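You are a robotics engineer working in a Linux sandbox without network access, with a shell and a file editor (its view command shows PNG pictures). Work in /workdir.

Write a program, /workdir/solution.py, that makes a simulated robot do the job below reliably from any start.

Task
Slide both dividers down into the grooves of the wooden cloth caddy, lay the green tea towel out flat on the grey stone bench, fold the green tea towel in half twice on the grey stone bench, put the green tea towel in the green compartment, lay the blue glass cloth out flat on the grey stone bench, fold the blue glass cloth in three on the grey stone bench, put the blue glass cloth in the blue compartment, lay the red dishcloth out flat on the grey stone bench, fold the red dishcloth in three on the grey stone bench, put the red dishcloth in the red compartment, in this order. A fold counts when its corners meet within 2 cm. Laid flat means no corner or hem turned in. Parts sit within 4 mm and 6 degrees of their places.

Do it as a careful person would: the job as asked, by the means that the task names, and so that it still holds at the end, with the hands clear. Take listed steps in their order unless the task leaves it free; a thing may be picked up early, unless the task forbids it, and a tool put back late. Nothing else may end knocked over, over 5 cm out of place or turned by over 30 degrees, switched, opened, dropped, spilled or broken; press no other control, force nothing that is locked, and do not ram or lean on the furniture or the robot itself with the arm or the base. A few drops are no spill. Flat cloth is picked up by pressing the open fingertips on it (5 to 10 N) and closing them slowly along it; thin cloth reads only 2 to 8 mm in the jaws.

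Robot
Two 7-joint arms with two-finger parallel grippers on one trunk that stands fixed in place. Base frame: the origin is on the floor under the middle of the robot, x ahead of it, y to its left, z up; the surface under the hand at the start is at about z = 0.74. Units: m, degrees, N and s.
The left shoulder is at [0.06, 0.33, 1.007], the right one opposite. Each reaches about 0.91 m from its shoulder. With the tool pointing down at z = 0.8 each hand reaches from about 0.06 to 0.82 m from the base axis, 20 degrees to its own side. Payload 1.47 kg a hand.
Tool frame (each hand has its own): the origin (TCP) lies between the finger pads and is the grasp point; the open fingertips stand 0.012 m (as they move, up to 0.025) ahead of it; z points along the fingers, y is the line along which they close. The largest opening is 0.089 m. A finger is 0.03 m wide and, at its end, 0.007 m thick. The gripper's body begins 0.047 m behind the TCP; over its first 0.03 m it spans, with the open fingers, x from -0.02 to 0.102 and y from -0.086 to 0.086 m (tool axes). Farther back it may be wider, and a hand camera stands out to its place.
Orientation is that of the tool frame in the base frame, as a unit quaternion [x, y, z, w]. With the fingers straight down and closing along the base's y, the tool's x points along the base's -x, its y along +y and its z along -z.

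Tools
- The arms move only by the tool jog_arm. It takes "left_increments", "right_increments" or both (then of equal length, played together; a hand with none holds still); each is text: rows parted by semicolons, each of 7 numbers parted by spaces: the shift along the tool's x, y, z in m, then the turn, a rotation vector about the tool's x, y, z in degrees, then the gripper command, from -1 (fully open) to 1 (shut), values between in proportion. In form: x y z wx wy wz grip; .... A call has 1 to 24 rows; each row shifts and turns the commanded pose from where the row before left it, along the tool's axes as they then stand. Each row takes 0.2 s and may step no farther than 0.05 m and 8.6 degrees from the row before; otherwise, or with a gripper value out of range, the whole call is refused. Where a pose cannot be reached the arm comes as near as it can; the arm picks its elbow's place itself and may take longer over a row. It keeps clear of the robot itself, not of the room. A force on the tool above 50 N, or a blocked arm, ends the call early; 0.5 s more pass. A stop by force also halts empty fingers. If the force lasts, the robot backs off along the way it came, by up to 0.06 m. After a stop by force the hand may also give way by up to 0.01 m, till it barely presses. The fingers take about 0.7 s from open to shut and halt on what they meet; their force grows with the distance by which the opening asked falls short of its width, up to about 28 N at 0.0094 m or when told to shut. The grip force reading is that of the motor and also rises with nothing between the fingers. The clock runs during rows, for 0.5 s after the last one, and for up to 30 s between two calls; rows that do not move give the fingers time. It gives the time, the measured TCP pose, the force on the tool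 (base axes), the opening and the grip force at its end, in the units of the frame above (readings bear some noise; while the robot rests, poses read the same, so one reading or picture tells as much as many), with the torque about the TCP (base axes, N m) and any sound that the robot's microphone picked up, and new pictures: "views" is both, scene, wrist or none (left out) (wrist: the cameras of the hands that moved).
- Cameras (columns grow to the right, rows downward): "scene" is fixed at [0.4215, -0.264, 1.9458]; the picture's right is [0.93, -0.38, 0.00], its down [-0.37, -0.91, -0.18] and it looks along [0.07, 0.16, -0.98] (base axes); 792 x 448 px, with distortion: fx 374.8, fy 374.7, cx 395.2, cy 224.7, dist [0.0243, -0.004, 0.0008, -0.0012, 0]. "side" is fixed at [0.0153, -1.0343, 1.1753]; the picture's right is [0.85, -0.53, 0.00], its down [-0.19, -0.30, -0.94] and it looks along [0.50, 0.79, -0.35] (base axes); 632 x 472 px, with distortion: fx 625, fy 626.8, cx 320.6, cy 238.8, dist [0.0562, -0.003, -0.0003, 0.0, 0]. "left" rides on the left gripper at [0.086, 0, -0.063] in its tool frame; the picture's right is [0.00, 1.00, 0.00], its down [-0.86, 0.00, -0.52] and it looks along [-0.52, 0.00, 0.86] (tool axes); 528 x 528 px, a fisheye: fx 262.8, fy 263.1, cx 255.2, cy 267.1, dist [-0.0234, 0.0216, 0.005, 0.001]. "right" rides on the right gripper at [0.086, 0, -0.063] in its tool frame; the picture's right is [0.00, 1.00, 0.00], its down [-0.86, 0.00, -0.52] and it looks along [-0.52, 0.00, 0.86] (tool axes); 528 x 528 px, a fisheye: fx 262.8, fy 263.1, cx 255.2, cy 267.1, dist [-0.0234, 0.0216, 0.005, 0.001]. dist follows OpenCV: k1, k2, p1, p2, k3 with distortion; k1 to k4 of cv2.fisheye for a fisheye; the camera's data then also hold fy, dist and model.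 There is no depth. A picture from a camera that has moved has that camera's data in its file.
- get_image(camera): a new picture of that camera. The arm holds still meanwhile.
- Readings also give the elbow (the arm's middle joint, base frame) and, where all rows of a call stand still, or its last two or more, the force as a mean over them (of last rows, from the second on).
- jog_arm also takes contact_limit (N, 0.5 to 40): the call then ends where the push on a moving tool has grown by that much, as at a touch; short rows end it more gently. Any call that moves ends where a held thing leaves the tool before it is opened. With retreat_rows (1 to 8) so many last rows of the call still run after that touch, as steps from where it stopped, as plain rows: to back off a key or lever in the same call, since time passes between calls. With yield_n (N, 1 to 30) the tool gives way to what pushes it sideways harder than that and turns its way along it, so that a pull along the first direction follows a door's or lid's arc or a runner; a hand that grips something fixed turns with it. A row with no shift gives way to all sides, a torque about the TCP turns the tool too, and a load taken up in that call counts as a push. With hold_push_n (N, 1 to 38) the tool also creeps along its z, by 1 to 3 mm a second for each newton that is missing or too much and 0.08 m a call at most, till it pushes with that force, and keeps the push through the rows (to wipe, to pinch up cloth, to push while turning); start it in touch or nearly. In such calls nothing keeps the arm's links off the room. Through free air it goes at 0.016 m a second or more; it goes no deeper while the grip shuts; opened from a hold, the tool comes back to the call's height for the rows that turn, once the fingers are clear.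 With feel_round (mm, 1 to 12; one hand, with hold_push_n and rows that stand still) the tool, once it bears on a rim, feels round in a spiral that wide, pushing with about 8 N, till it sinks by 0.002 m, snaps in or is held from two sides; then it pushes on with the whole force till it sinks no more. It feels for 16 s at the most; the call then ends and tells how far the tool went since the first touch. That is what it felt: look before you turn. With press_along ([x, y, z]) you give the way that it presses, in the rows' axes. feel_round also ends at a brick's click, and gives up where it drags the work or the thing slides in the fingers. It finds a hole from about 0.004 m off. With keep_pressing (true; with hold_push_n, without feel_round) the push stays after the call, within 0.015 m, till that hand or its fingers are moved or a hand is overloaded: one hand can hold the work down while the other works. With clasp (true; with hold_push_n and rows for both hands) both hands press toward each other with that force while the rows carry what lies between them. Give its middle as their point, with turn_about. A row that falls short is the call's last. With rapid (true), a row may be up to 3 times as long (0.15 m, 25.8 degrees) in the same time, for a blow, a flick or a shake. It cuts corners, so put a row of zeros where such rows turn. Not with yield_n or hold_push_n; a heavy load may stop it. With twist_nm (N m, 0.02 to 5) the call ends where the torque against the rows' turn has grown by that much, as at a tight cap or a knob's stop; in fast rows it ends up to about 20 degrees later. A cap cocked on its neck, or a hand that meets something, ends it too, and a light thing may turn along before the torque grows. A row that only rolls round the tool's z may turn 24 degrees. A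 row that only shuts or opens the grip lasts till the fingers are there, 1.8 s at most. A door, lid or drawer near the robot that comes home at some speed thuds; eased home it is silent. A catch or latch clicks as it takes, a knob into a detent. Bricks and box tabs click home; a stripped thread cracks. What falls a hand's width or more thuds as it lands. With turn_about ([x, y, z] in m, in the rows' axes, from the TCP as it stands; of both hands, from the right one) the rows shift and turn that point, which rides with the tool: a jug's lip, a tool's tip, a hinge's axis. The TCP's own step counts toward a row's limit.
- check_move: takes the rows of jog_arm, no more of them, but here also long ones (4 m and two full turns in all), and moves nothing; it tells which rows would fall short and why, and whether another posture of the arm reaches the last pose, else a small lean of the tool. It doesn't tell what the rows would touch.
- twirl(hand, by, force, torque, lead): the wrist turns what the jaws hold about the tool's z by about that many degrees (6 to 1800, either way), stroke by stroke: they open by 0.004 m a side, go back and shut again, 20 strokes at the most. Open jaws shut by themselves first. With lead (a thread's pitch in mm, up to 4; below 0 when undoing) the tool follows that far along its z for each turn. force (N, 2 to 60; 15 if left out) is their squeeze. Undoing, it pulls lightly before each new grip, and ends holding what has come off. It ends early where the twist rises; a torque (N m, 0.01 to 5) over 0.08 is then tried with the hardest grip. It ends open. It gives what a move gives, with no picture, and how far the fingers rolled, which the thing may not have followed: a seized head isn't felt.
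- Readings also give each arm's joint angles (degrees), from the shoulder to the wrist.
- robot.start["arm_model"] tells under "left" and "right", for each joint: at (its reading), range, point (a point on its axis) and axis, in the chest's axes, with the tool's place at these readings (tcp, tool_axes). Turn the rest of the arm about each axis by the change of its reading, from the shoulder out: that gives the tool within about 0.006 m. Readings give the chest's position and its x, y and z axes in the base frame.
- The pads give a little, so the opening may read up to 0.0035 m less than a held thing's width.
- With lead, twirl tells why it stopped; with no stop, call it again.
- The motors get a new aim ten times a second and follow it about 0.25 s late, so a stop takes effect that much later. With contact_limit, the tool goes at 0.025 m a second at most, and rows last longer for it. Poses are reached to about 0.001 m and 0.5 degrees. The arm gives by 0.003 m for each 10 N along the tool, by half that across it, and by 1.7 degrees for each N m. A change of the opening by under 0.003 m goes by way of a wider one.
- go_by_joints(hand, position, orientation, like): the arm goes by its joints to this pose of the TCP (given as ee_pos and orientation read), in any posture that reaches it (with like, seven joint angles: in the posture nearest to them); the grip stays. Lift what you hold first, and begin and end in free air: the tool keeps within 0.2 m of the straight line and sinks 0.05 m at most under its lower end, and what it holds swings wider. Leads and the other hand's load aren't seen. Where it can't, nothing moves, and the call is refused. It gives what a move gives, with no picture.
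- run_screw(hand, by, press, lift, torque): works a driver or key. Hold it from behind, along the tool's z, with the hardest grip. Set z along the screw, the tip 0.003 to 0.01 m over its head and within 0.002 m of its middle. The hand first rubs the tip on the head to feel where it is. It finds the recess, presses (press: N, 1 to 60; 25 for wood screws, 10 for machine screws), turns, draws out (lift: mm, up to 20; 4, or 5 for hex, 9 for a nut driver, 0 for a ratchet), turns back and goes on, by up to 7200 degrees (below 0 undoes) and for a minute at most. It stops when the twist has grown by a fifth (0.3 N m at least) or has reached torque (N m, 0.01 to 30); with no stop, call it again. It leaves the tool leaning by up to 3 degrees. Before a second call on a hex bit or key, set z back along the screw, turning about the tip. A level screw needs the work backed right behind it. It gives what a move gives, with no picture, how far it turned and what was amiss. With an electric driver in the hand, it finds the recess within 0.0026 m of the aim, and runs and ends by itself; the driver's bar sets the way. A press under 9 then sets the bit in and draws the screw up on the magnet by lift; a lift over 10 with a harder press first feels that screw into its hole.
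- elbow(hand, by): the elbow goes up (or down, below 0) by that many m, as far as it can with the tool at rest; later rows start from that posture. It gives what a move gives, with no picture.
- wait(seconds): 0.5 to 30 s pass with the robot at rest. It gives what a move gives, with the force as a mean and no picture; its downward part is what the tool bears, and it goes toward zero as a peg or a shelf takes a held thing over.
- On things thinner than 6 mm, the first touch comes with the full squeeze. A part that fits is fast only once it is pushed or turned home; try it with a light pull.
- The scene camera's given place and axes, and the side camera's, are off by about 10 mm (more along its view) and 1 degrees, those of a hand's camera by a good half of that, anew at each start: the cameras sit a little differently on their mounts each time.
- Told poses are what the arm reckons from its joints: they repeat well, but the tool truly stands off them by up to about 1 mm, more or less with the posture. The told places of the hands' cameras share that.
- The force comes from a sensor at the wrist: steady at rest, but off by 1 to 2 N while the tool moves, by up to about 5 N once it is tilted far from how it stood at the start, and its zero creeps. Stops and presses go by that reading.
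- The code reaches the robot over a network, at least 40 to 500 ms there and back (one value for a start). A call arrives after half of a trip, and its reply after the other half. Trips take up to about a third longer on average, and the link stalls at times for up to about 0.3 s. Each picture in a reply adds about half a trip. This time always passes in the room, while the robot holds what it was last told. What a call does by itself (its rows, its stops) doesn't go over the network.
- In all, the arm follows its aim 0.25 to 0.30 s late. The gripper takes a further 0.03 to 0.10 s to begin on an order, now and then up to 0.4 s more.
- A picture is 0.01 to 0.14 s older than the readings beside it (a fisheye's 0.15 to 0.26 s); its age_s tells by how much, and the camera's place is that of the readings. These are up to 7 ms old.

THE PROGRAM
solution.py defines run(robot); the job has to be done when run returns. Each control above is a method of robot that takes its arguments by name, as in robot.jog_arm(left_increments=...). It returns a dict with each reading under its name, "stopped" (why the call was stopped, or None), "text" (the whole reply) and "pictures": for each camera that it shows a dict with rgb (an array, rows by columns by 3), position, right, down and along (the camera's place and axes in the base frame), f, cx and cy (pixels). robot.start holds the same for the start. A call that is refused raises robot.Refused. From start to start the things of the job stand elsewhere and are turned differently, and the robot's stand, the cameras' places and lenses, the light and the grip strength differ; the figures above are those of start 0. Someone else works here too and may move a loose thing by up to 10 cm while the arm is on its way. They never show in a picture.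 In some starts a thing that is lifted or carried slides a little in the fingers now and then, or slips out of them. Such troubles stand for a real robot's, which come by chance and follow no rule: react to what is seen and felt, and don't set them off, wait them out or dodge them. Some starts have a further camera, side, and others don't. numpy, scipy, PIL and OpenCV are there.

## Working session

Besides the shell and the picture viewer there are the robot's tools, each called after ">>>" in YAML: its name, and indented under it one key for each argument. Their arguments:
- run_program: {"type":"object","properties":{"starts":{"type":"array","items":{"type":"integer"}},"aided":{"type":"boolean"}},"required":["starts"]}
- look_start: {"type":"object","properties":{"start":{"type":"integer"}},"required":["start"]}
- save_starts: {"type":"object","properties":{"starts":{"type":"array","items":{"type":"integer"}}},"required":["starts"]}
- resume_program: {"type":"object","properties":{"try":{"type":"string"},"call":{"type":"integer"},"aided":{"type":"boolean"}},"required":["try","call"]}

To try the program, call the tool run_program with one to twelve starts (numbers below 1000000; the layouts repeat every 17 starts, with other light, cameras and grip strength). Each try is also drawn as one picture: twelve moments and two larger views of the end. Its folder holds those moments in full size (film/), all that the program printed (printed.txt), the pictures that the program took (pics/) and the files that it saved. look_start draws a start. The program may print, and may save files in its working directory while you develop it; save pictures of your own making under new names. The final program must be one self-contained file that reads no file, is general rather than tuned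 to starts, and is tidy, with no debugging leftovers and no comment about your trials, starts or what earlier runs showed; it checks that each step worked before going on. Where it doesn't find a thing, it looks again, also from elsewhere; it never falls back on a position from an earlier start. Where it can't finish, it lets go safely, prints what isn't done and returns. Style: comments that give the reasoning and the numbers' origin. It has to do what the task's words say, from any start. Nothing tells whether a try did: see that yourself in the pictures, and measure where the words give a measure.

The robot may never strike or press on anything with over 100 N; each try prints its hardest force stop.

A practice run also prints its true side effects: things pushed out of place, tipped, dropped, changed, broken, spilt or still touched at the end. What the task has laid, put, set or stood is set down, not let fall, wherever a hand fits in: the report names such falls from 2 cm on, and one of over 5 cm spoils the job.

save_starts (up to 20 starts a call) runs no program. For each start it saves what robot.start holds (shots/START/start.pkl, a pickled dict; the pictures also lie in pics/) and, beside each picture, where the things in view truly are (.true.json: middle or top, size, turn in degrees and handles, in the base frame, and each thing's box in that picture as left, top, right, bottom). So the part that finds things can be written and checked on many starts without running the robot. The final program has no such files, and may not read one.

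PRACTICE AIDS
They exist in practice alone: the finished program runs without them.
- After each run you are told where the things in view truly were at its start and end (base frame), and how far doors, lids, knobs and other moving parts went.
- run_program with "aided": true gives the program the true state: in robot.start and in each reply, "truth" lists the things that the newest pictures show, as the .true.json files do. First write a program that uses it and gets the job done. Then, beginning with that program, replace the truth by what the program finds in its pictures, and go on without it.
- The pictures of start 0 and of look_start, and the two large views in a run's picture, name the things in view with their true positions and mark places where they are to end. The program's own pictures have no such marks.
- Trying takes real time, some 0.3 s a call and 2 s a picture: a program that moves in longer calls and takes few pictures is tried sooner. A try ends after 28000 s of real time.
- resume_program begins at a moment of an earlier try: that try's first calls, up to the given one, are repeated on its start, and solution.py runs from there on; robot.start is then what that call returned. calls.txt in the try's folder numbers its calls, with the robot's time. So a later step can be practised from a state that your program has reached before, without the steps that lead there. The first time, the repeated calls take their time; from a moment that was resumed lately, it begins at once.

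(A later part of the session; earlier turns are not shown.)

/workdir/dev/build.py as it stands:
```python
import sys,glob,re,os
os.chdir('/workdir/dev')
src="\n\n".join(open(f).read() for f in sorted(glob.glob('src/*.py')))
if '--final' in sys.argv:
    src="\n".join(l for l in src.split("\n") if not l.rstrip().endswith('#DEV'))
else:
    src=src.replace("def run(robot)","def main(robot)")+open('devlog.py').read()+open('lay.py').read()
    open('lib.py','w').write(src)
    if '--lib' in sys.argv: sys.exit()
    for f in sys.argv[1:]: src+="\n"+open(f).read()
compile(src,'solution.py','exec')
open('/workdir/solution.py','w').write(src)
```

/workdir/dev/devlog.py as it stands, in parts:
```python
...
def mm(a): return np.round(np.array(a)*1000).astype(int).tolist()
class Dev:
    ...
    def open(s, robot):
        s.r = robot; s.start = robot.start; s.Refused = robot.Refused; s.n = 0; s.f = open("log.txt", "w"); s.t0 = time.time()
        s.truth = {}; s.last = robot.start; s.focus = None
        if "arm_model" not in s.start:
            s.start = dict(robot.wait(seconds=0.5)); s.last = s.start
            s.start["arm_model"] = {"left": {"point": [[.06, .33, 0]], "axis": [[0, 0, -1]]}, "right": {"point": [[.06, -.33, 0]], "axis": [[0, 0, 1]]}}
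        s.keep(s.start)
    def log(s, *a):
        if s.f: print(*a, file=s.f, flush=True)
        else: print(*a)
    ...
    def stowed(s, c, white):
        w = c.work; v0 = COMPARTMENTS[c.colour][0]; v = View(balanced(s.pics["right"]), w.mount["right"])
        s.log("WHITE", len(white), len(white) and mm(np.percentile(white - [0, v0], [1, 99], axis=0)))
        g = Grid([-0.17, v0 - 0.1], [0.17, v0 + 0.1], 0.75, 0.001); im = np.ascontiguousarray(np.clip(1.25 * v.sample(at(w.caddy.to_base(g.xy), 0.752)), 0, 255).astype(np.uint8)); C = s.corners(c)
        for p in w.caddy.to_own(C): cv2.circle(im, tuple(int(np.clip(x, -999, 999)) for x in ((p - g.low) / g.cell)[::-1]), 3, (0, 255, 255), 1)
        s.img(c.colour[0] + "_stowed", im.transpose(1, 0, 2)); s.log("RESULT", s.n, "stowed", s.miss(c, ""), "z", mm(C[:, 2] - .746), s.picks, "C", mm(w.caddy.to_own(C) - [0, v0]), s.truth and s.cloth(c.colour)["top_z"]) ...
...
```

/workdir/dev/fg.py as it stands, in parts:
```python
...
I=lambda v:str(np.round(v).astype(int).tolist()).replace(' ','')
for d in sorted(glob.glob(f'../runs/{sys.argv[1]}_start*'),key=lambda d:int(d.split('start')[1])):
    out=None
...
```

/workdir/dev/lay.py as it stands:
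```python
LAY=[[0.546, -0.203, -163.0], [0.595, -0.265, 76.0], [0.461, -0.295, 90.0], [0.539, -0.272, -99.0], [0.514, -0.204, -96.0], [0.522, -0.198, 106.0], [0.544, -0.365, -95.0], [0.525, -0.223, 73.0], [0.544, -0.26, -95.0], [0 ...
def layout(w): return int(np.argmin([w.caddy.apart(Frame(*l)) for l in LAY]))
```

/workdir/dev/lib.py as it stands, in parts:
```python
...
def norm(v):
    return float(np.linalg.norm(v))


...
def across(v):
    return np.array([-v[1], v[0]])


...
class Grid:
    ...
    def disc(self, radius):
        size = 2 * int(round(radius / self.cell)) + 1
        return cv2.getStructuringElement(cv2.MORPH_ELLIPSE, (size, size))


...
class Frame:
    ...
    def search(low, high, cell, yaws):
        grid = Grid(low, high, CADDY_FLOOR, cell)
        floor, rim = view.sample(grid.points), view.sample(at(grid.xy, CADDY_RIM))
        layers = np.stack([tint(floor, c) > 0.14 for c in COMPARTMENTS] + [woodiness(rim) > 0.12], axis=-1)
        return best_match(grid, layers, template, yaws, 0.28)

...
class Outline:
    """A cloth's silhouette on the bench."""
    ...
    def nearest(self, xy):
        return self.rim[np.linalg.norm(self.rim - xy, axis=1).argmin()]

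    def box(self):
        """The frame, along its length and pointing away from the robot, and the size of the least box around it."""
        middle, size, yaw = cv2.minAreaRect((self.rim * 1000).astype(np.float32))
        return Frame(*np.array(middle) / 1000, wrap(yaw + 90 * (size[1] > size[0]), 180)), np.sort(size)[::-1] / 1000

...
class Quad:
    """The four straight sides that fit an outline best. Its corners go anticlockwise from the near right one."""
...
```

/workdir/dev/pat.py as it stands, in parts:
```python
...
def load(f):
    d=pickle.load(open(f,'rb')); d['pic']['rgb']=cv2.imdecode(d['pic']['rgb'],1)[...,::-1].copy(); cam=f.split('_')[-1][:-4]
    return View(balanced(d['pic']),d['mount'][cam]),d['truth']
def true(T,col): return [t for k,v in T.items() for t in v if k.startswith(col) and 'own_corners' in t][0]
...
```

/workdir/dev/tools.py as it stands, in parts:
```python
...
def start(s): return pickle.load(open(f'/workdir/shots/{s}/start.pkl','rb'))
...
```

```bash
cd /workdir/dev; cat stops.sh; n=$(grep -n "STOP" ../runs/036_start96/log.txt | grep -v contact_limit | tail -1 | cut -d: -f1); sed -n "$((n-16)),$((n+5))p" ../runs/036_start96/log.txt | cut -c1-210; cat fake.py | head -60
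```

```text
#!/bin/bash
for d in /workdir/runs/$1_start*; do grep -E -A2 "STOP " $d/log.txt | awk '/^#/{k=($0 !~ /changed by as much|left the tool/ && $0 ~ /STOP/)} k' | grep -vE '^--|!' | sed -E "s/ T \[[^]]*\]//; s/_increments//g; s/'//g; s/real.*STOP stopped in//; s/^#/${d##*start} #/" | cut -c1-150 | head -${2:-9}; done
      l [0.6965, 0.2375, 0.7668] F [2.6, 3.0, 8.2] T [-0.15, 0.22, 0.17] gap 0.0 2.0 elb [0.31 0.3  1.17] [  8  47   1  81  -1  51 -50]
      r [0.6612, 0.1054, 0.7676] F [-1.0, -4.2, 7.8] T [0.29, 0.03, -0.05] gap 0.0032 4.3 elb [ 0.3  -0.17  1.09] [ 32  64   8  55 -11  52  13]
#518 jog_arm {'right_increments': 2, 'hold_push_n': 3} real 5/2280 sim 1152.6
      r [0.6602, 0.1054, 0.7678] F [-0.5, -3.4, 4.3] T [0.46, -0.13, -0.11] gap 0.0029 21.3 elb [ 0.3  -0.17  1.09] [ 32  63   8  55 -11  52  13]
PINCH 8 l 40 p0 0.0/2 =0.0 r 40 p10 3.2/4 =2.9
#519 jog_arm {'left_increments': 7} real 7/2287 sim 1154.6
      l [0.6966, 0.2458, 0.7638] F [0.8, -0.4, 3.6] T [0.04, 0.11, 0.0] gap 0.048 0.0 elb [0.31 0.3  1.17] [  6  48   2  81  -2  51 -51]
#520 jog_arm {'left_increments': 4, 'hold_push_n': 8} real 5/2291 sim 1156.0
      l [0.6969, 0.246, 0.7637] F [-1.1, 0.5, 7.8] T [0.04, 0.26, -0.02] gap 0.0484 0.7 elb [0.31 0.3  1.16] [  6  48   2  81  -1  51 -51]
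#521 jog_arm {'left_increments': 13, 'hold_push_n': 8} real 36/2327 sim 1164.2
      l [0.6946, 0.2364, 0.7654] F [5.3, 5.5, 8.6] T [-0.1, 0.53, 0.42] gap 0.002 6.7 elb [0.31 0.3  1.17] [  7  47   2  82  -1  51 -49]
#522 jog_arm {'left_increments': 2, 'hold_push_n': 3} real 5/2332 sim 1165.4
      l [0.6936, 0.236, 0.7654] F [5.0, 5.0, 4.1] T [-0.18, 0.44, 0.38] gap 0.0016 22.0 elb [0.31 0.3  1.17] [  7  47   2  82  -1  52 -49]
PINCH 8 l 48 p1 2.0/7 =1.6
#523 jog_arm {'left_increments': 1} real 6/2338 sim 1166.8
      l [0.6925, 0.2348, 0.7631] F [4.9, 3.7, 1.0] T [-0.33, 0.52, 0.49] gap 0.056 0.5 elb [0.31 0.3  1.17] [  7  48   2  81  -1  52 -50]
#524 jog_arm {'left_increments': 7} real 9/2347 sim 1169.2 STOP stopped in row 7 (left hand): the force on the tool passed its limit at 50 N (the readings are from after the stop); the commanded pose is now the
      l [0.6948, 0.2481, 0.7629] F [1.1, -0.4, -0.1] T [0.06, 0.16, -0.01] gap 0.0595 0.0 elb [0.31 0.3  1.17] [  5  47   3  83  -2  50 -52]
TROUBLE stopped in row 7 (left hand): the force on the tool passed its limit at 50 N (the readings are from after the stop); the commanded pose is now the measured one
#525 jog_arm {'right_increments': 13, 'hold_push_n': 4} real 14/2360 sim 1174.2
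      r [0.6582, 0.1075, 0.7643] F [0.2, -1.4, 2.6] T [0.18, 0.11, 0.03] gap 0.056 0.6 elb [ 0.3  -0.17  1.08] [ 32  65   8  53 -11  54  13]
#526 jog_arm {'right_increments': 3} real 3/2363 sim 1175.6
"""kinematic stand-in to catch python errors: python3 fake.py RUN START  (replays pictures of a real try in order, then repeats the last one per camera)"""
import sys,glob,pickle,os,cv2,numpy as np,runpy,json
from scipy.spatial.transform import Rotation as Ro
class Refused(Exception): pass
class Fake:
    Refused=Refused; least=0.003
    def __init__(s,run,st):
        d=f'/workdir/runs/{int(run):03d}_start{st}'
        s.start=pickle.load(open(f'/workdir/shots/{int(st)%17}/start.pkl','rb')); s.r={k:v for k,v in s.start.items() if k not in('pictures',)}; s.r['text']=''; s.r['stopped']=None
        s.q={c:[f for f in sorted(glob.glob(d+f'/p*_{c}.pkl')) if 'p0000' not in f or c=='scene'] for c in('left','right','scene')}
        s.first={c:v[0] for c,v in s.q.items()}; s.n=0
    def get_image(s,camera):
        f=s.q[camera].pop(0) if s.q[camera] else s.first[camera]
        d=pickle.load(open(f,'rb')); d['pic']['rgb']=cv2.imdecode(d['pic']['rgb'],1)[...,::-1].copy()
        return {'pictures':{camera:d['pic']},'truth':[t for v in d['truth'].values() for t in v],'text':'','stopped':None}
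    def put(s,h,p,R,q7=None):
        sh=np.array([.06,.33 if h=='left' else -.33]); sg=s.start['arm_model'][h]['axis'][0][2]
        z=R[:,2]; ax=np.cross([0,0,-1],z); n=np.linalg.norm(ax); R0=Ro.from_rotvec(ax/max(n,1e-9)*np.arctan2(n,-z[2])).as_matrix().T@R
        v=sg*(np.degrees(np.arctan2(*(p[:2]-sh)[::-1]))+180-np.degrees(np.arctan2(-R0[1,0],-R0[0,0])))
        J=list(s.r[h+'_joint angles']); ref=J[6] if q7 is None else q7; J[6]=ref+(v-ref+180)%360-180
        if abs(J[6])>175: print('joint7',h,J[6])
        s.r.update({h+'_ee_pos':p.round(4).tolist(),h+'_orientation':Ro.from_matrix(R).as_quat().tolist(),h+'_joint angles':J})
    def go_by_joints(s,hand,position,orientation,like): s.put(hand,np.array(position),Ro.from_quat(orientation).as_matrix(),like[6]); return dict(s.r)
    def elbow(s,hand,by): return dict(s.r)
    def wait(s,seconds): return dict(s.r)
    def jog_arm(s,**kw):
        s.n+=1; assert s.n<1500
        for h in('left','right'):
            if h+'_increments' in kw:
                p=np.array(s.r[h+'_ee_pos']); R=Ro.from_quat(s.r[h+'_orientation']).as_matrix(); rows=kw[h+'_increments'].split(';'); assert len(rows)<=24
                for row in rows:
                    v=np.array(row.split(),float); k=3 if kw.get('rapid') else 1; assert np.linalg.norm(v[:3])<=.05*k and np.linalg.norm(v[3:6])<=8.6*k,v
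                    p=p+R@v[:3]; R=R@Ro.from_rotvec(v[3:6],degrees=True).as_matrix(); s.put(h,p,R)
                s.r[h+'_finger_gap']=max(s.least,(1-v[6])*.0445)
        return dict(s.r)
if __name__=='__main__':
    os.makedirs('/tmp/fk',exist_ok=True); os.chdir('/tmp/fk'); os.system('rm -f /tmp/fk/*')
    import time; time.sleep=lambda t:0
    runpy.run_path('/workdir/solution.py')['run'](Fake(*sys.argv[1:3]))
```

```bash
cd /workdir/dev; cat pat.py | head -30; grep -h "RESULT.*fold384" ../runs/036_start*/log.txt | cut -c1-220; python3 - <<'E'
import glob,cv2,numpy as np
ims=[]
for s in (94,97,100,103,96,104):
    f=sorted(glob.glob(f'../runs/036_start{s}/d*_g_fold384*.jpg'))[0]; a=cv2.imread(f); b=np.zeros((230,480,3),np.uint8); a=a[:230,:480]; b[:a.shape[0],:a.shape[1]]=a
    f=sorted(glob.glob(f'../runs/036_start{s}/d*_g_fold192*.jpg'))[0]; a=cv2.imread(f).transpose(1,0,2); c=np.zeros((230,290,3),np.uint8); a=a[:230,:290]; c[:a.shape[0],:a.shape[1]]=a
    ims.append(np.hstack([b,c]))
cv2.imwrite('/tmp/m.png',np.hstack([np.vstack(ims[:3]),np.vstack(ims[3:])]))
E
```

```text
from lib import *
import glob
def load(f):
    d=pickle.load(open(f,'rb')); d['pic']['rgb']=cv2.imdecode(d['pic']['rgb'],1)[...,::-1].copy(); cam=f.split('_')[-1][:-4]
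    return View(balanced(d['pic']),d['mount'][cam]),d['truth']
def true(T,col): return [t for k,v in T.items() for t in v if k.startswith(col) and 'own_corners' in t][0]
if __name__=='__main__':
    ims=[]
    for f,col in (('026_start62/p0197','red'),('026_start71/p0171','red'),('026_start69/p0145','blue'),('026_start63/p0150','green'),('013_start60/p0114','green')):
        v,T=load(f'../runs/{f}_left.pkl'); C=np.array(true(T,col)['own_corners']); L=[norm(C[i]-C[(i+1)%4]) for i in range(4)]; print(col,mm(L))
        a,b=(np.arange(-10,n+10,0.5)/n for n in (round(500*(L[0]+L[2])),round(500*(L[1]+L[3])))); a,b=a[:,None,None],b[None,:,None]
        P=C[0]*(1-a)*(1-b)+C[1]*a*(1-b)+C[2]*a*b+C[3]*(1-a)*b; P[...,2]=.742
        ims.append(np.clip(v.sample(P)*1.2,0,255).astype(np.uint8)[...,::-1].copy())
    H=max(i.shape[0] for i in ims); ims=[np.pad(i,((0,H-i.shape[0]),(0,0),(0,0))) for i in ims]; A,B=np.hstack(ims[:3]),np.hstack(ims[3:]); W=max(A.shape[1],B.shape[1])
    cv2.imwrite('/tmp/m.png',np.vstack([np.pad(x,((0,0),(0,W-x.shape[1]),(0,0))) for x in (A,B)]))
RESULT 233 fold384x135 [21, 7, 392, 384, 390, 386] z [0, 0, 9, 3] len [130, 378, 124, 383] excess [5, -5] fill 0.93 {'drag': 0.08} C [[45, 195], [65, 189], [51, -195], [47, -197]]
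RESULT 244 fold384x135 [17, 15, 395, 386, 385, 395] z [0, 17, 1, 0] len [121, 387, 132, 382] excess [7, 0] fill 0.95 {'drag': 0.05} C [[63, 194], [66, 194], [54, -191], [42, -200]]
RESULT 212 fold384x135 [35, 14, 390, 387, 401, 376] z [6, 0, 0, 5] len [135, 388, 134, 392] excess [13, 4] fill 1.01 {'drag': 0.08} C [[20, 210], [53, 200], [83, -186], [87, -174]]
RESULT 166 fold384x135 [15, 11, 396, 387, 395, 388] z [0, 13, 7, 0] len [129, 377, 132, 387] excess [8, -1] fill 0.97 {'drag': 0.05} C [[72, 201], [73, 193], [52, -193], [44, -194]]
RESULT 492 fold384x135 [25, 12, 390, 383, 392, 380] z [0, 23, 6, 0] len [129, 392, 129, 384] excess [10, 1] fill 0.97 {'drag': 0.05} C [[14, -204], [16, -194], [95, 180], [85, 179]]
RESULT 471 fold384x135 [9, 8, 397, 388, 394, 391] z [0, 1, 9, 2] len [128, 383, 131, 377] excess [3, 1] fill 0.96 {'drag': 0.08} C [[73, 194], [78, 187], [42, -199], [39, -202]]
RESULT 263 fold384x135 [16, 14, 385, 388, 393, 380] z [8, 11, 0, 11] len [131, 383, 134, 382] excess [9, 4] fill 0.99 {'drag': 0.08} C [[56, -201], [41, -195], [66, 192], [68, 184]]
RESULT 697 fold384x135 [33, 29, 377, 375, 396, 356] z [1, 26, 8, 0] len [129, 382, 131, 384] excess [7, 2] fill 0.97 {'drag': 0.05} C [[58, 203], [52, 182], [56, -193], [36, -173]]
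RESULT 286 fold384x135 [9, 14, 386, 395, 390, 391] z [3, 0, 0, 0] len [135, 379, 135, 380] excess [6, 6] fill 1.0 {'drag': 0.08} C [[59, 196], [52, 201], [57, -194], [70, -190]]
```

View /tmp/m.png

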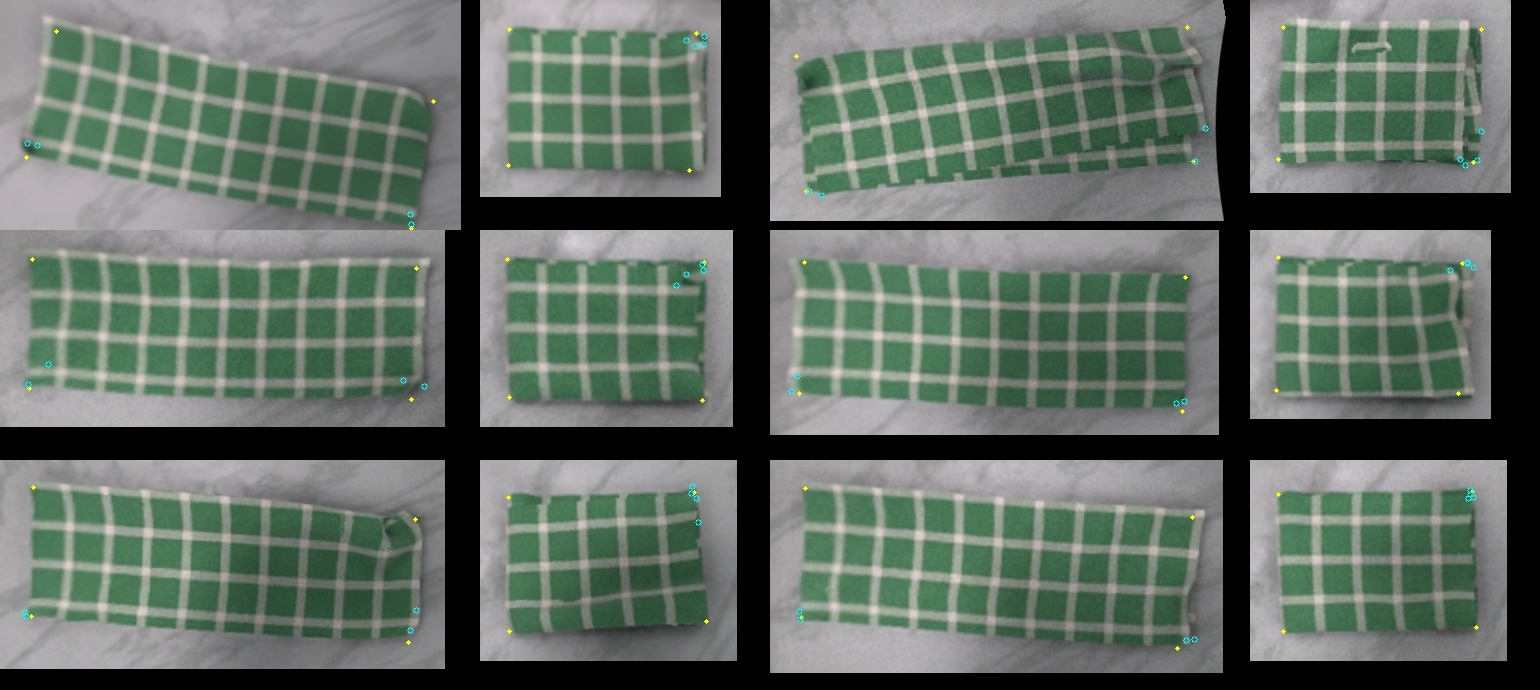

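```bash
cd /workdir/dev; for s in 94 95 96 97 99 100 102 103 104; do echo "== $s"; grep -h -E "^RESULT.*(before|fold384)|^HANG|^PINCH" ../runs/036_start$s/log.txt | grep -B3 -m1 fold384 | sed -E 's/len.*C /C /; s/RESULT [0-9]+ //; s/before \[[^]]*\]/before/; s/, /,/g; s/\[\[-?[0-9]+\.0.*//' | cut -c1-150; done; grep -h "RESULT.*before" ../runs/036_start*/log.txt | grep -o "z \[[^]]*\]" | tr '\n' ' '
```

```text
== 94
before z [6,18,0,10] C [[-175,-161],[86,-211],[169,162],[-86,218]]
PINCH 8 l 40 p0 2.4/17 =2.4 r 40 p0 2.4/17 =2.4
HANG [[15,197,-121],[-19,186,-114],[-1,-196,-118],[28,-190,-108]] 
fold384x135 [25,12,390,383,392,380] z [0,23,6,0] C [[14,-204],[16,-194],[95,180],[85,179]]
== 95
before z [6,0,7,0] C [[-120,207],[153,178],[114,-204],[-152,-185]]
PINCH 8 l 40 p0 2.4/21 =2.4 r 40 p0 2.4/28 =2.4
HANG [[5,-196,-122],[-13,-191,-121],[-20,197,-117],[8,196,-118]] 
fold384x135 [9,8,397,388,394,391] z [0,1,9,2] C [[73,194],[78,187],[42,-199],[39,-202]]
== 96
before z [0,0,0,9] C [[127,-203],[-140,-188],[-132,195],[137,180]]
PINCH 8 l 40 p0 2.3/22 =2.3 r 40 p0 2.3/10 =2.3
HANG [[-2,201,-116],[3,195,-111],[9,-193,-124],[-8,-186,-118]] 
fold384x135 [16,14,385,388,393,380] z [8,11,0,11] C [[56,-201],[41,-195],[66,192],[68,184]]
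== 97
before z [10,19,7,12] C [[-133,198],[124,184],[131,-195],[-135,-179]]
PINCH 8 l 40 p0 2.5/28 =2.5 r 40 p1 2.5/28 =2.5
HANG [[21,-198,-117],[-20,-182,-104],[-15,192,-121],[18,183,-117]] 
fold384x135 [33,29,377,375,396,356] z [1,26,8,0] C [[58,203],[52,182],[56,-193],[36,-173]]
== 99
before z [3,0,4,0] C [[130,192],[-137,192],[-125,-199],[142,-190]]
PINCH 8 l 40 p0 2.3/17 =2.3 r 40 p1 2.9/17 =2.9
HANG [[-11,-194,-119],[10,-195,-121],[12,195,-118],[7,193,-121]] 
fold384x135 [9,14,386,395,390,391] z [3,0,0,0] C [[59,196],[52,201],[57,-194],[70,-190]]
== 100
before z [3,0,8,0] C [[-132,196],[137,180],[122,-199],[-146,-193]]
PINCH 8 l 40 p0 2.0/16 =2.0 r 40 p0 2.4/18 =2.4
HANG [[4,-197,-113],[0,-192,-119],[-9,193,-123],[0,197,-121]] 
fold384x135 [21,7,392,384,390,386] z [0,0,9,3] C [[45,195],[65,189],[51,-195],[47,-197]]
== 102
before z [0,16,0,5] C [[-128,198],[141,194],[128,-190],[-140,-190]]
PINCH 8 l 40 p0 2.3/19 =2.3 r 40 p20 2.3/25 =2.3
HANG [[-5,-191,-120],[-27,-189,-115],[-8,194,-127],[-5,201,-126]] 
fold384x135 [17,15,395,386,385,395] z [0,17,1,0] C [[63,194],[66,194],[54,-191],[42,-200]]
== 103
before z [3,6,9,0] C [[117,213],[-146,187],[-121,-199],[150,-180]]
PINCH 8 l 40 p0 2.4/21 =2.4 r 40 p0 2.4/20 =2.4
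HANG [[-5,-214,-72],[17,-199,-116],[7,191,-117],[-16,176,-122]] 
fold384x135 [35,14,390,387,401,376] z [6,0,0,5] C [[20,210],[53,200],[83,-186],[87,-174]]
== 104
before z [9,14,4,5] C [[-118,208],[145,183],[125,-200],[-146,-182]]
PINCH 8 l 40 p0 2.3/28 =2.3 r 40 p0 2.7/12 =2.3
HANG [[-1,-201,-122],[-24,-192,-116],[-21,193,-118],[3,189,-119]] 
fold384x135 [15,11,396,387,395,388] z [0,13,7,0] C [[72,201],[73,193],[52,-193],[44,-194]]
z [3, 0, 8, 0] z [0, 3, 7, 0] z [0, 6, 5, 10] z [0, 16, 0, 5] z [0, 0, 7, 0] z [0, 0, 6, 13] z [0, 0, 13, 15] z [3, 6, 9, 0] z [6, 1, 12, 0] z [6, 7, 10, 9] z [9, 14, 4, 5] z [0, 13, 6, 3] z [5, 6, 2, 0] z [6, 18, 0, 10] z [6, 0, 7, 0] z [4, 0, 0, 3] z [0, 8, 7, 0] z [0, 0, 0, 9] z [0, 0, 3, 11] z [5, 12, 1, 10] z [10, 19, 7, 12] z [0, 4, 0, 0] z [7, 16, 1, 18] z [3, 0, 4, 0] z [0, 20, 4, 0] z [0, 0, 13, 20] 
```

```bash
cd /workdir/dev; cat > mz.py <<'E'
import glob,cv2,numpy as np,sys,re
ims=[]
for d in sorted(glob.glob(f'../runs/{sys.argv[1]}_start*')):
    L=open(d+'/log.txt').read()
    for m in re.finditer(r'RESULT (\d+) (fold2\S+) (\[.*?\]) z .*? len (\[.*?\])',L):
        f=glob.glob(f'{d}/d{int(m[1]):04d}_*fold2*.jpg')[0]; a=cv2.imread(f); b=np.zeros((310,310,3),np.uint8); a=a[10:170,:310]; b[:a.shape[0],:a.shape[1]]=a
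        cv2.putText(b,d.split('start')[1]+' '+m[3].replace(' ','')+' w%d,%d'%tuple(eval(m[4])[::2]),(2,172),0,0.5,(255,255,255),1)
        s=re.search(r'RESULT (\d+) (stowed|fold2\S+) (\[.*?\])',L[m.end():])
        if s and s[2]=='stowed':
            a=cv2.imread(glob.glob(f'{d}/d{int(s[1]):04d}_*stowed.jpg')[0])[42:158,15:325]; b[178:294]=a; cv2.putText(b,s[3].replace(' ',''),(2,306),0,0.5,(255,255,255),1)
        ims.append(b)
while len(ims)%5: ims.append(ims[0]*0)
cv2.imwrite('/tmp/m.png',np.vstack([np.hstack(ims[i:i+5]) for i in range(0,len(ims),5)]))
E
python3 mz.py 036
```

```text
(no output)
```

View /tmp/m.png

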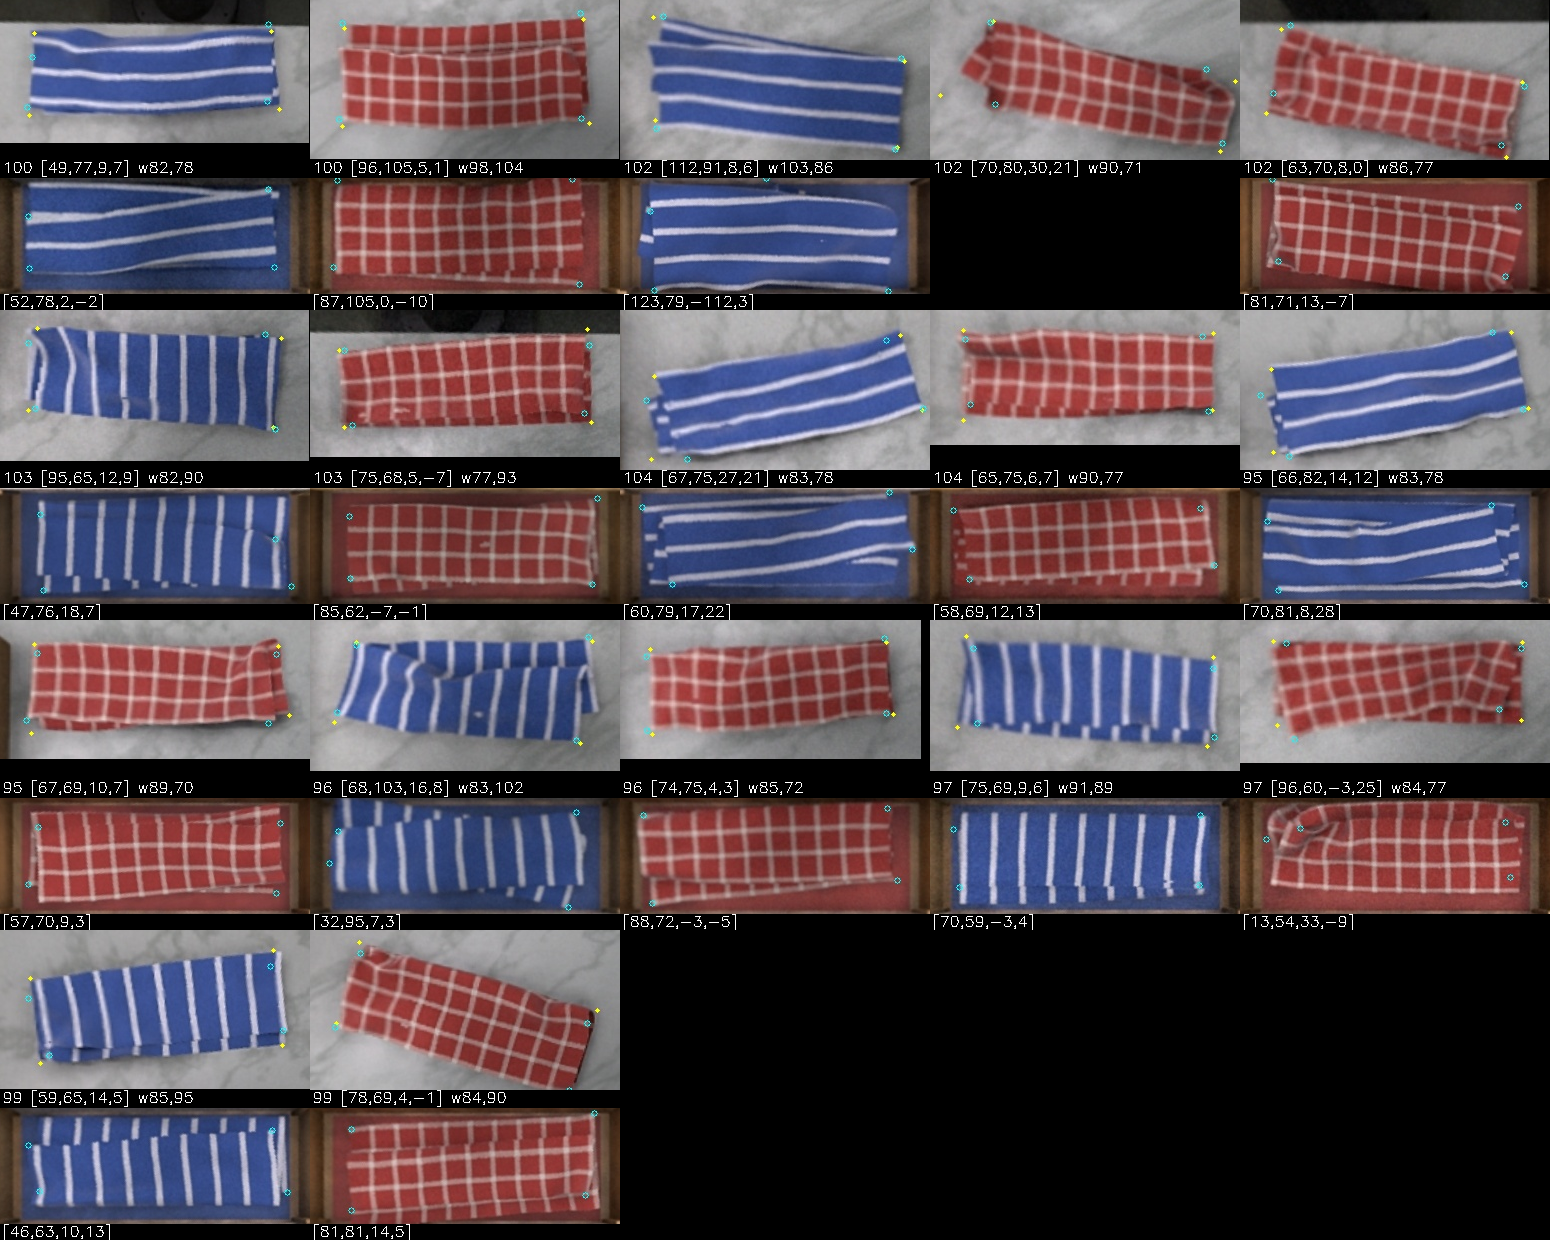

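```bash
cd /workdir/dev; cat fz.py; python3 fz.py 036 fold2 fold3 | cut -c1-200; grep -n "FLAT" ../runs/036_start104/log.txt ../runs/036_start98/log.txt ../runs/036_start102/log.txt ../runs/036_start103/log.txt| head -20 | cut -c1-120 | grep green | awk '!s[substr($1,1,22)]++'
```

```text
import sys,glob,re,pickle,numpy as np
N=np.linalg.norm; U=lambda v:v/N(v)
def C(d,n,col):
    f=glob.glob(f'{d}/p{int(n):04d}_*.pkl')[0]; T=pickle.load(open(f,'rb'))['truth']
    return 1000*np.array([t for k,v in T.items() for t in v if k.startswith(col) and 'own_corners' in t][0]['own_corners'])
for kind in sys.argv[2:]:
  for d in sorted(glob.glob(f'../runs/{sys.argv[1]}_start*'),key=lambda d:int(d.split('start')[1])):
    for l in open(d+'/log.txt'):
        w=l.split()
        if not w: continue
        if w[:2]==['STATE','step']: col=w[-3]; P=[]
        if w[0]=='CREASE': cr=re.sub(r"[ '{}:]",'',l[7:].strip())
        if w[0]=='PINCH': P.append('/'.join(re.findall(r'=(\S+)',l)))
        if w[0]=='HANG': H=np.array(eval(re.search(r'\[\[.*?\]\]',l)[0]))
        if w[0]=='RESULT' and w[2]=='before': A=C(d,w[1],col); P=[]; pk=re.findall(r"': ([\d.]+)",l)
        if w[0]=='RESULT' and w[2].startswith(kind):
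            B=C(d,w[1],col); m=A.mean(0); o=np.argsort(np.arctan2(*(A-m)[:,1::-1].T)); a,b=A[o,:2],B[o,:2]  # nr, fr, fl, nl
            y=U(a[2]+a[3]-a[0]-a[1]); x=np.array([y[1],-y[0]]); R=np.array([x,y]).T; a,b=a@R,b@R; I=lambda v:str(np.round(v).astype(int).tolist()).replace(' ','')
            print(d.split('start')[1],col[0],'len',I([a[1,0]-a[0,0],a[2,0]-a[3,0]]),'shear',I([a[1,1]-a[0,1],a[2,1]-a[3,1]]),'far-near x',I([b[1,0]-b[0,0],b[2,0]-b[3,0]]),'y',I([b[1,1]-b[0,1],b[2,1]-b[3,1]]),
              *(('base',I([b[0,0]-a[0,0],b[3,0]-a[3,0]]),I([b[0,1]-a[0,1],b[3,1]-a[3,1]]),'top',I([b[1,0]-a[1,0],b[2,0]-a[2,0]])) if kind=='fold2' else ('hang z',I(H[o,2]),'x',I(H[o,0]))),','.join(pk+re.findall(r"': ([\d.]+)",l)),' '.join(P),cr)
95 b len [239,235] shear [8,1] far-near x [63,79] y [24,25] base [19,-28] [-6,-9] top [-158,-183] 0.034,0.057 2.1/8.7 0.018l(275,0),r(275,0)
95 r len [238,242] shear [-3,1] far-near x [66,68] y [-15,-12] base [-2,15] [9,9] top [-174,-159] 0.034,0.07 2.7/2.4 0.018l(273,0),r(273,0)
96 b len [234,238] shear [-15,-7] far-near x [68,104] y [-14,-4] base [-8,-32] [3,2] top [-174,-167] 0.034,0.045 2.0/2.0 0.018l(264,0),r(264,0)
96 r len [236,236] shear [-7,-5] far-near x [74,75] y [0,1] base [-4,-18] [-7,-5] top [-166,-179] 0.045,0.057 2.3/2.3 0.018l(270,0),r(270,0)
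97 b len [237,238] shear [8,5] far-near x [74,69] y [12,8] base [-18,-22] [-5,-4] top [-181,-191] 0.045,0.057 2.5/2.5 0.018l(264,0),r(264,0)
97 r len [238,237] shear [-11,-14] far-near x [96,59] y [1,-26] base [-23,-2] [4,1] top [-164,-179] 0.034,0.07 1.5/2.5 2.5 0.018l(272,0),r(272,0)
99 b len [244,232] shear [13,18] far-near x [59,65] y [15,7] base [10,-5] [-1,9] top [-176,-172] 0.034,0.07 2.3/2.3 0.018l(96,0),r(96,0)
99 r len [238,234] shear [-9,4] far-near x [78,69] y [-8,-2] base [-11,4] [-2,10] top [-171,-161] 0.034,0.07 2.1/2.1 0.018l(255,0),r(255,0)
100 b len [239,239] shear [-4,-2] far-near x [50,77] y [-7,-4] base [12,-12] [-2,-2] top [-177,-174] 0.045,0.07 2.4/2.4 0.018l(272,0),r(272,0)
100 r len [239,242] shear [5,-1] far-near x [95,104] y [-16,-13] base [-38,-14] [12,6] top [-182,-152] 0.034,0.045 2.7/2.0 0.018l(97,0),r(97,10)
102 b len [246,243] shear [11,3] far-near x [112,91] y [-5,-5] base [-46,-9] [9,4] top [-180,-161] 0.045,0.057 2.7/2.3 0.018l(268,0),r(268,10)
102 r len [240,233] shear [6,10] far-near x [77,66] y [29,37] base [-7,-29] [-15,-18] top [-170,-196] 0.034,0.045 2.1/2.3 0.018l(253,0),r(253,0)
102 r len [223,236] shear [7,-1] far-near x [70,62] y [-4,-12] base [-27,-3] [7,7] top [-180,-177] 0.034,0.057 2.3/2.3 0.018l(260,0),r(260,0)
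103 b len [232,239] shear [3,0] far-near x [65,95] y [7,10] base [-13,-18] [-8,-9] top [-180,-162] 0.045,0.045 2.4/2.4 0.018l(270,0),r(270,0)
103 r len [239,240] shear [-3,-6] far-near x [75,67] y [2,-10] base [-11,2] [0,5] top [-175,-170] 0.034,0.057 2.4/2.4 0.018l(275,0),r(275,0)
104 b len [233,236] shear [16,19] far-near x [65,73] y [31,26] base [2,-19] [-11,-4] top [-166,-182] 0.045,0.057 10.7/2.3 0.018l(98,0),r(98,0)
104 r len [241,240] shear [7,11] far-near x [65,75] y [3,3] base [-21,-16] [1,0] top [-197,-180] 0.045,0.057 2.3/2.3 0.018l(273,0),r(273,0)
94 g len [266,261] shear [9,2] far-near x [0,10] y [10,3] hang z [-121,-114,-118,-108] x [15,-19,-1,28] 0.05 2.4/2.4 0.018l(259,0),r(259,0)
95 g len [267,275] shear [5,-4] far-near x [3,6] y [3,-7] hang z [-118,-117,-121,-122] x [8,-20,-13,5] 0.08 2.4/2.4 0.018l(265,0),r(265,0)
96 g len [267,269] shear [-9,-9] far-near x [15,2] y [-6,-8] hang z [-111,-116,-118,-124] x [3,-2,-8,9] 0.08 2.3/2.3 0.018l(88,0),r(268,0)
97 g len [266,257] shear [-18,-16] far-near x [20,-6] y [-20,-21] hang z [-117,-121,-104,-117] x [18,-15,-20,21] 0.05 2.5/2.5 0.018l(89,0),r(269,0)
99 g len [267,267] shear [1,-8] far-near x [13,7] y [4,-5] hang z [-118,-121,-119,-121] x [12,7,-11,10] 0.08 2.3/2.9 0.018l(91,0),r(271,0)
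100 g len [268,269] shear [4,-6] far-near x [4,20] y [2,-5] hang z [-121,-123,-119,-113] x [0,-9,0,4] 0.08 2.0/2.4 0.018l(266,0),r(266,0)
102 g len [268,269] shear [9,5] far-near x [12,3] y [9,0] hang z [-126,-127,-115,-120] x [-5,-8,-27,-5] 0.05 2.3/2.3 0.018l(87,0),r(267,20)
103 g len [272,264] shear [-1,6] far-near x [5,-32] y [12,12] hang z [-117,-122,-72,-116] x [7,-16,-5,17] 0.08 2.4/2.4 0.018l(94,0),r(274,0)
104 g len [272,264] shear [-1,-9] far-near x [8,1] y [1,-8] hang z [-119,-118,-116,-122] x [3,-21,-24,-1] 0.05 2.3/2.3 0.018l(86,0),r(266,0)
../runs/036_start104/log.txt:380:STATE 150 green t645 fill 0.99 true 0.97 short [7, 0, 0, 4] blunt [2, 1, 0, 0] FLAT
../runs/036_start98/log.txt:322:STATE 129 green t647 fill 0.98 true 0.98 short [10, 0, 4, 11] blunt [1, 1, 6, 2] FLAT
../runs/036_start102/log.txt:565:STATE 223 green t934 fill 0.98 true 0.98 short [5, -5, 7, 8] blunt [1, 5, 2, 1] FLAT
../runs/036_start103/log.txt:514:STATE 198 green t890 fill 0.98 true 0.97 short [2, 8, 0, -2] blunt [0, 2, 4, 1] FLAT
```

```bash
cd /workdir/dev; python3 build.py --lib; cat > wr.py <<'E'
from pat import *
import sys,re
def packets(run,kinds):
    for d in sorted(glob.glob(f'../runs/{run}_start*')):
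        L=open(d+'/log.txt').read()
        for m in re.finditer(r'RESULT (\d+) (\S+) (\[.*?\]) z (\[.*?\])',L):
            if not m[2].startswith(kinds): continue
            n=int(m[1]); col={'g':'green','b':'blue','r':'red'}[glob.glob(f'{d}/d{n:04d}_?_*.jpg')[0].split('/')[-1][6]]
            v,T=load(glob.glob(f'{d}/p{n:04d}_*.pkl')[0]); s=re.search(r'RESULT \d+ (stowed|before) (\[.*?\])',L[m.end():])
            yield d.split('start')[1],n,col,m[2],eval(m[3]),eval(m[4]),v,true(T,col),s and s[1]=='stowed' and eval(s[2]),L[:m.start()]
def bent(o,sig=12,er=0.01):
    f=o.box()[0]; s=o.slope/complex(*f.u); m=cv2.erode(o.mask,o.grid.disc(er))>0; s=s*m
    e=np.abs(s)**2; z=e*np.exp(4j*np.angle(s)); G=lambda a:cv2.GaussianBlur(a,(0,0),sig)
    z=z*np.exp(-1j*np.angle(z.sum())); q=G(z.real)/(G(e)+1e-9)
    return q[m].min(), z.real.sum()/e.sum()
if __name__=='__main__':
  for k in sys.argv[2:]:
    for s,n,col,kind,miss,z,v,T,S,_ in packets(sys.argv[1],k):
        o=Outline(v,col,np.array(T['corners'])[:,:2],lambda g:True); q=Quad(o); f,size=o.box(); I=lambda a:str(a).replace(' ','')
        print(s,col[0],I(miss if col!='green' else sorted(miss)[:2] if k=='fold3' else max(miss)),'S',S and I(S if col!='green' else max(S)),'z',max(z),'top',round(1000*T['top_z']-740),'bent %.2f %.2f'%bent(o),'box',I(mm(size)),'quad',I(mm(q.lengths)),'gap',I(mm([norm(c-o.nearest(c)) for c in q.corners])),'fill %.2f'%(o.area/size.prod()))
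E
python3 wr.py 036 fold2 fold3 fold1
```

```text
100 b [49,77,9,7] S [52,78,2,-2] z 11 top 25 bent 0.30 0.89 box [249,87] quad [82,250,78,237] gap [2,9,6,2] fill 0.91
100 r [96,105,5,1] S [87,105,0,-10] z 7 top 21 bent 0.19 0.38 box [247,107] quad [98,246,103,240] gap [4,9,9,0] fill 0.92
102 b [112,91,8,6] S [123,79,-112,3] z 8 top 32 bent 0.75 0.93 box [259,104] quad [103,243,86,256] gap [14,3,3,1] fill 0.87
102 r [70,80,30,21] S False z 30 top 31 bent 0.01 0.32 box [274,89] quad [90,285,71,250] gap [1,30,9,12] fill 0.81
102 r [63,70,8,0] S [81,71,13,-7] z 24 top 25 bent -0.20 0.30 box [249,90] quad [86,244,77,246] gap [5,3,0,5] fill 0.90
103 b [95,65,12,9] S [47,76,18,7] z 2 top 30 bent 0.13 0.86 box [249,94] quad [82,245,90,245] gap [1,12,1,2] fill 0.91
103 r [75,68,5,-7] S [85,62,-7,-1] z 28 top 29 bent 0.15 0.46 box [251,91] quad [77,247,93,249] gap [5,3,4,7] fill 0.92
104 b [67,75,27,21] S [60,79,17,22] z 28 top 29 bent 0.40 0.86 box [268,85] quad [84,276,78,249] gap [3,15,9,1] fill 0.92
104 r [65,75,6,7] S [58,69,12,13] z 24 top 33 bent 0.08 0.35 box [253,89] quad [90,249,76,250] gap [1,7,5,4] fill 0.92
95 b [66,82,14,12] S [70,81,8,28] z 9 top 22 bent 0.74 0.91 box [255,84] quad [83,259,78,242] gap [0,8,5,2] fill 0.94
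95 r [67,69,10,7] S [57,70,9,3] z 20 top 24 bent 0.21 0.43 box [258,89] quad [89,258,69,244] gap [2,13,5,1] fill 0.87
96 b [68,103,16,8] S [32,95,7,3] z 13 top 34 bent 0.13 0.72 box [256,101] quad [83,247,103,236] gap [1,12,10,8] fill 0.85
96 r [74,75,4,3] S [88,72,-3,-5] z 10 top 34 bent 0.11 0.38 box [242,85] quad [85,242,72,236] gap [6,8,3,0] fill 0.91
97 b [75,69,9,6] S [70,59,-3,4] z 13 top 31 bent 0.41 0.82 box [253,95] quad [90,250,90,247] gap [5,7,7,5] fill 0.93
97 r [96,60,-3,25] S [13,54,33,-9] z 20 top 21 bent -0.14 0.20 box [253,94] quad [84,244,78,249] gap [5,10,0,3] fill 0.86
99 b [59,65,14,5] S [46,63,10,13] z 17 top 24 bent 0.29 0.87 box [247,94] quad [85,243,95,245] gap [4,6,4,2] fill 0.95
99 r [78,69,4,-1] S [81,81,14,5] z 6 top 21 bent 0.16 0.44 box [249,91] quad [84,245,90,248] gap [9,5,7,6] fill 0.95
100 g [7,21] S 19 z 9 top 26 bent -0.13 0.51 box [389,130] quad [130,378,124,383] gap [1,1,9,8] fill 0.95
102 g [15,17] S 22 z 17 top 18 bent 0.22 0.48 box [391,135] quad [121,387,132,381] gap [5,10,7,2] fill 0.93
103 g [14,35] S 39 z 6 top 30 bent 0.05 0.47 box [398,140] quad [135,388,134,392] gap [9,5,8,10] fill 0.95
104 g [11,15] S 10 z 13 top 18 bent 0.18 0.50 box [392,135] quad [129,379,132,387] gap [1,1,5,1] fill 0.96
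94 g [12,25] S 28 z 23 top 24 bent 0.19 0.51 box [394,136] quad [129,392,129,384] gap [5,6,5,10] fill 0.94
95 g [8,9] S 16 z 9 top 18 bent 0.25 0.52 box [387,136] quad [128,383,131,377] gap [5,4,6,3] fill 0.94
96 g [14,16] S 23 z 11 top 18 bent 0.17 0.50 box [393,139] quad [131,383,134,382] gap [4,3,8,3] fill 0.94
97 g [29,33] S 39 z 26 top 27 bent 0.15 0.49 box [390,137] quad [129,382,131,384] gap [4,4,11,2] fill 0.94
99 g [9,14] S 12 z 3 top 18 bent 0.28 0.55 box [390,141] quad [136,380,135,381] gap [2,6,4,3] fill 0.95
100 g 37 S 19 z 11 top 29 bent 0.25 0.51 box [198,140] quad [186,130,198,135] gap [2,0,1,5] fill 0.93
102 g 17 S 22 z 14 top 26 bent 0.27 0.49 box [199,144] quad [192,140,197,138] gap [5,5,2,4] fill 0.96
103 g 38 S 39 z 10 top 30 bent 0.06 0.49 box [201,138] quad [197,133,196,132] gap [1,4,3,3] fill 0.95
104 g 14 S 10 z 13 top 23 bent 0.32 0.52 box [197,141] quad [194,136,193,138] gap [2,2,2,3] fill 0.97
94 g 32 S 28 z 27 top 28 bent 0.27 0.50 box [196,141] quad [187,136,182,137] gap [3,2,1,2] fill 0.92
95 g 18 S 16 z 15 top 19 bent 0.36 0.54 box [193,140] quad [191,133,192,137] gap [1,2,1,2] fill 0.97
96 g 24 S 23 z 10 top 22 bent 0.15 0.47 box [194,136] quad [183,130,183,132] gap [2,2,5,2] fill 0.93
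97 g 38 S 39 z 22 top 26 bent 0.31 0.50 box [199,142] quad [197,138,192,137] gap [3,0,3,2] fill 0.96
99 g 14 S 12 z 7 top 24 bent 0.25 0.55 box [192,137] quad [184,134,181,135] gap [3,2,2,3] fill 0.95
```

```bash
cd /workdir/dev; cat > wr2.py <<'E'
from wr import *
def angle(o,sig=10,er=0.009):
    m=cv2.erode(o.mask,o.grid.disc(er))>0; s=o.slope*m; e=np.abs(s)**2; z=e*np.exp(4j*np.angle(s)); z=z*np.exp(-1j*np.angle(z.sum()))
    q=ndimage.gaussian_filter(z,sig); a=np.abs(np.degrees(np.angle(q[m]))/4); return np.percentile(a,97), np.sqrt((a**2).mean())
def coher(o,er=0.005):
    m=cv2.erode(o.mask,o.grid.disc(er))>0; d=(o.dye-o.dye[m].mean())*m; N=1024; F=np.abs(np.fft.fft2(d,(N,N))); k=np.stack(np.meshgrid(*[np.fft.fftfreq(N,0.001)]*2,indexing='ij'),-1); f=o.box()[0]; out=[]
    for ax in (f.u,f.v):
        ok=(k@ax>1/0.045)&(k@ax<1/0.022)&(np.abs(k@across(ax))<8); i=np.unravel_index((F*ok).argmax(),F.shape); z=d*np.exp(-2j*np.pi*o.grid.xy@k[i]); q=ndimage.gaussian_filter(z,13)[m]
        out.append('%.2f'%(abs(q.sum())/np.abs(q).sum()) if F[i]>0.3*F.max() else ' -- ')
    return ' '.join(out)
if __name__=='__main__':
 for k in sys.argv[2:]:
    R=[]
    for s,n,col,kind,miss,z,v,T,S,_ in packets(sys.argv[1],k):
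        o=Outline(v,col,np.array(T['corners'])[:,:2],lambda g:True); I=lambda a:str(a).replace(' ',''); a=angle(o)
        R.append((a[0],' '.join(map(str,('ang %4.1f %4.1f'%a,coher(o),s,col[0],I(miss if col!='green' else sorted(miss)[:2] if k=='fold3' else max(miss)),'S',S and I(S if col!='green' else max(S)))))))
    print('\n'.join(r for _,r in sorted(R)))
E
python3 wr2.py 036 fold2 fold3 fold1
```

```text
ang  5.9  2.2  --  0.96 102 b [112,91,8,6] S [123,79,-112,3]
ang  6.1  3.4 0.96 0.81 100 r [96,105,5,1] S [87,105,0,-10]
ang  6.5  2.8 0.99  --  99 b [59,65,14,5] S [46,63,10,13]
ang  6.8  3.1  --  0.95 104 b [67,75,27,21] S [60,79,17,22]
ang  7.9  3.4 0.98 0.94 103 r [75,68,5,-7] S [85,62,-7,-1]
ang  8.6  4.0  --  0.95 95 b [66,82,14,12] S [70,81,8,28]
ang  9.0  3.6 0.94  --  97 b [75,69,9,6] S [70,59,-3,4]
ang  9.0  3.5 0.99 0.98 99 r [78,69,4,-1] S [81,81,14,5]
ang 10.2  4.9 0.97 0.98 102 r [70,80,30,21] S False
ang 10.6  4.5 0.97 0.97 104 r [65,75,6,7] S [58,69,12,13]
ang 12.1  4.9  --  0.88 100 b [49,77,9,7] S [52,78,2,-2]
ang 12.1  4.7 0.98 0.86 95 r [67,69,10,7] S [57,70,9,3]
ang 12.8  5.9 0.98 0.83 96 r [74,75,4,3] S [88,72,-3,-5]
ang 12.8  4.4 0.95  --  103 b [95,65,12,9] S [47,76,18,7]
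ang 13.2  5.5 0.92  --  96 b [68,103,16,8] S [32,95,7,3]
ang 29.7 12.0 0.90 0.76 97 r [96,60,-3,25] S [13,54,33,-9]
ang 30.0  9.2 0.92 0.95 102 r [63,70,8,0] S [81,71,13,-7]
ang  5.4  2.3 0.99 0.95 95 g [8,9] S 16
ang  5.6  2.3 0.96 0.94 94 g [12,25] S 28
ang  6.3  2.3 0.99 0.97 104 g [11,15] S 10
ang  6.3  2.7 0.99 0.92 97 g [29,33] S 39
ang  6.5  2.8 0.97 0.91 99 g [9,14] S 12
ang  7.0  2.7 0.99 0.96 102 g [15,17] S 22
ang  8.5  3.1 0.98 0.96 96 g [14,16] S 23
ang 10.6  4.9 0.99 0.98 100 g [7,21] S 19
ang 12.1  4.1 0.93 0.89 103 g [14,35] S 39
ang  3.7  1.9 0.99 0.98 99 g 14 S 12
ang  4.6  2.0 0.98 0.98 104 g 14 S 10
ang  5.0  2.1 0.99 0.98 95 g 18 S 16
ang  5.4  2.8 0.97 0.97 103 g 38 S 39
ang  5.6  2.6 0.98 0.99 97 g 38 S 39
ang  6.6  3.2 0.98 0.97 100 g 37 S 19
ang  7.8  3.8 0.95 0.97 96 g 24 S 23
ang  7.8  2.6 0.99 0.98 94 g 32 S 28
ang 10.1  3.5 0.99 0.96 102 g 17 S 22
```

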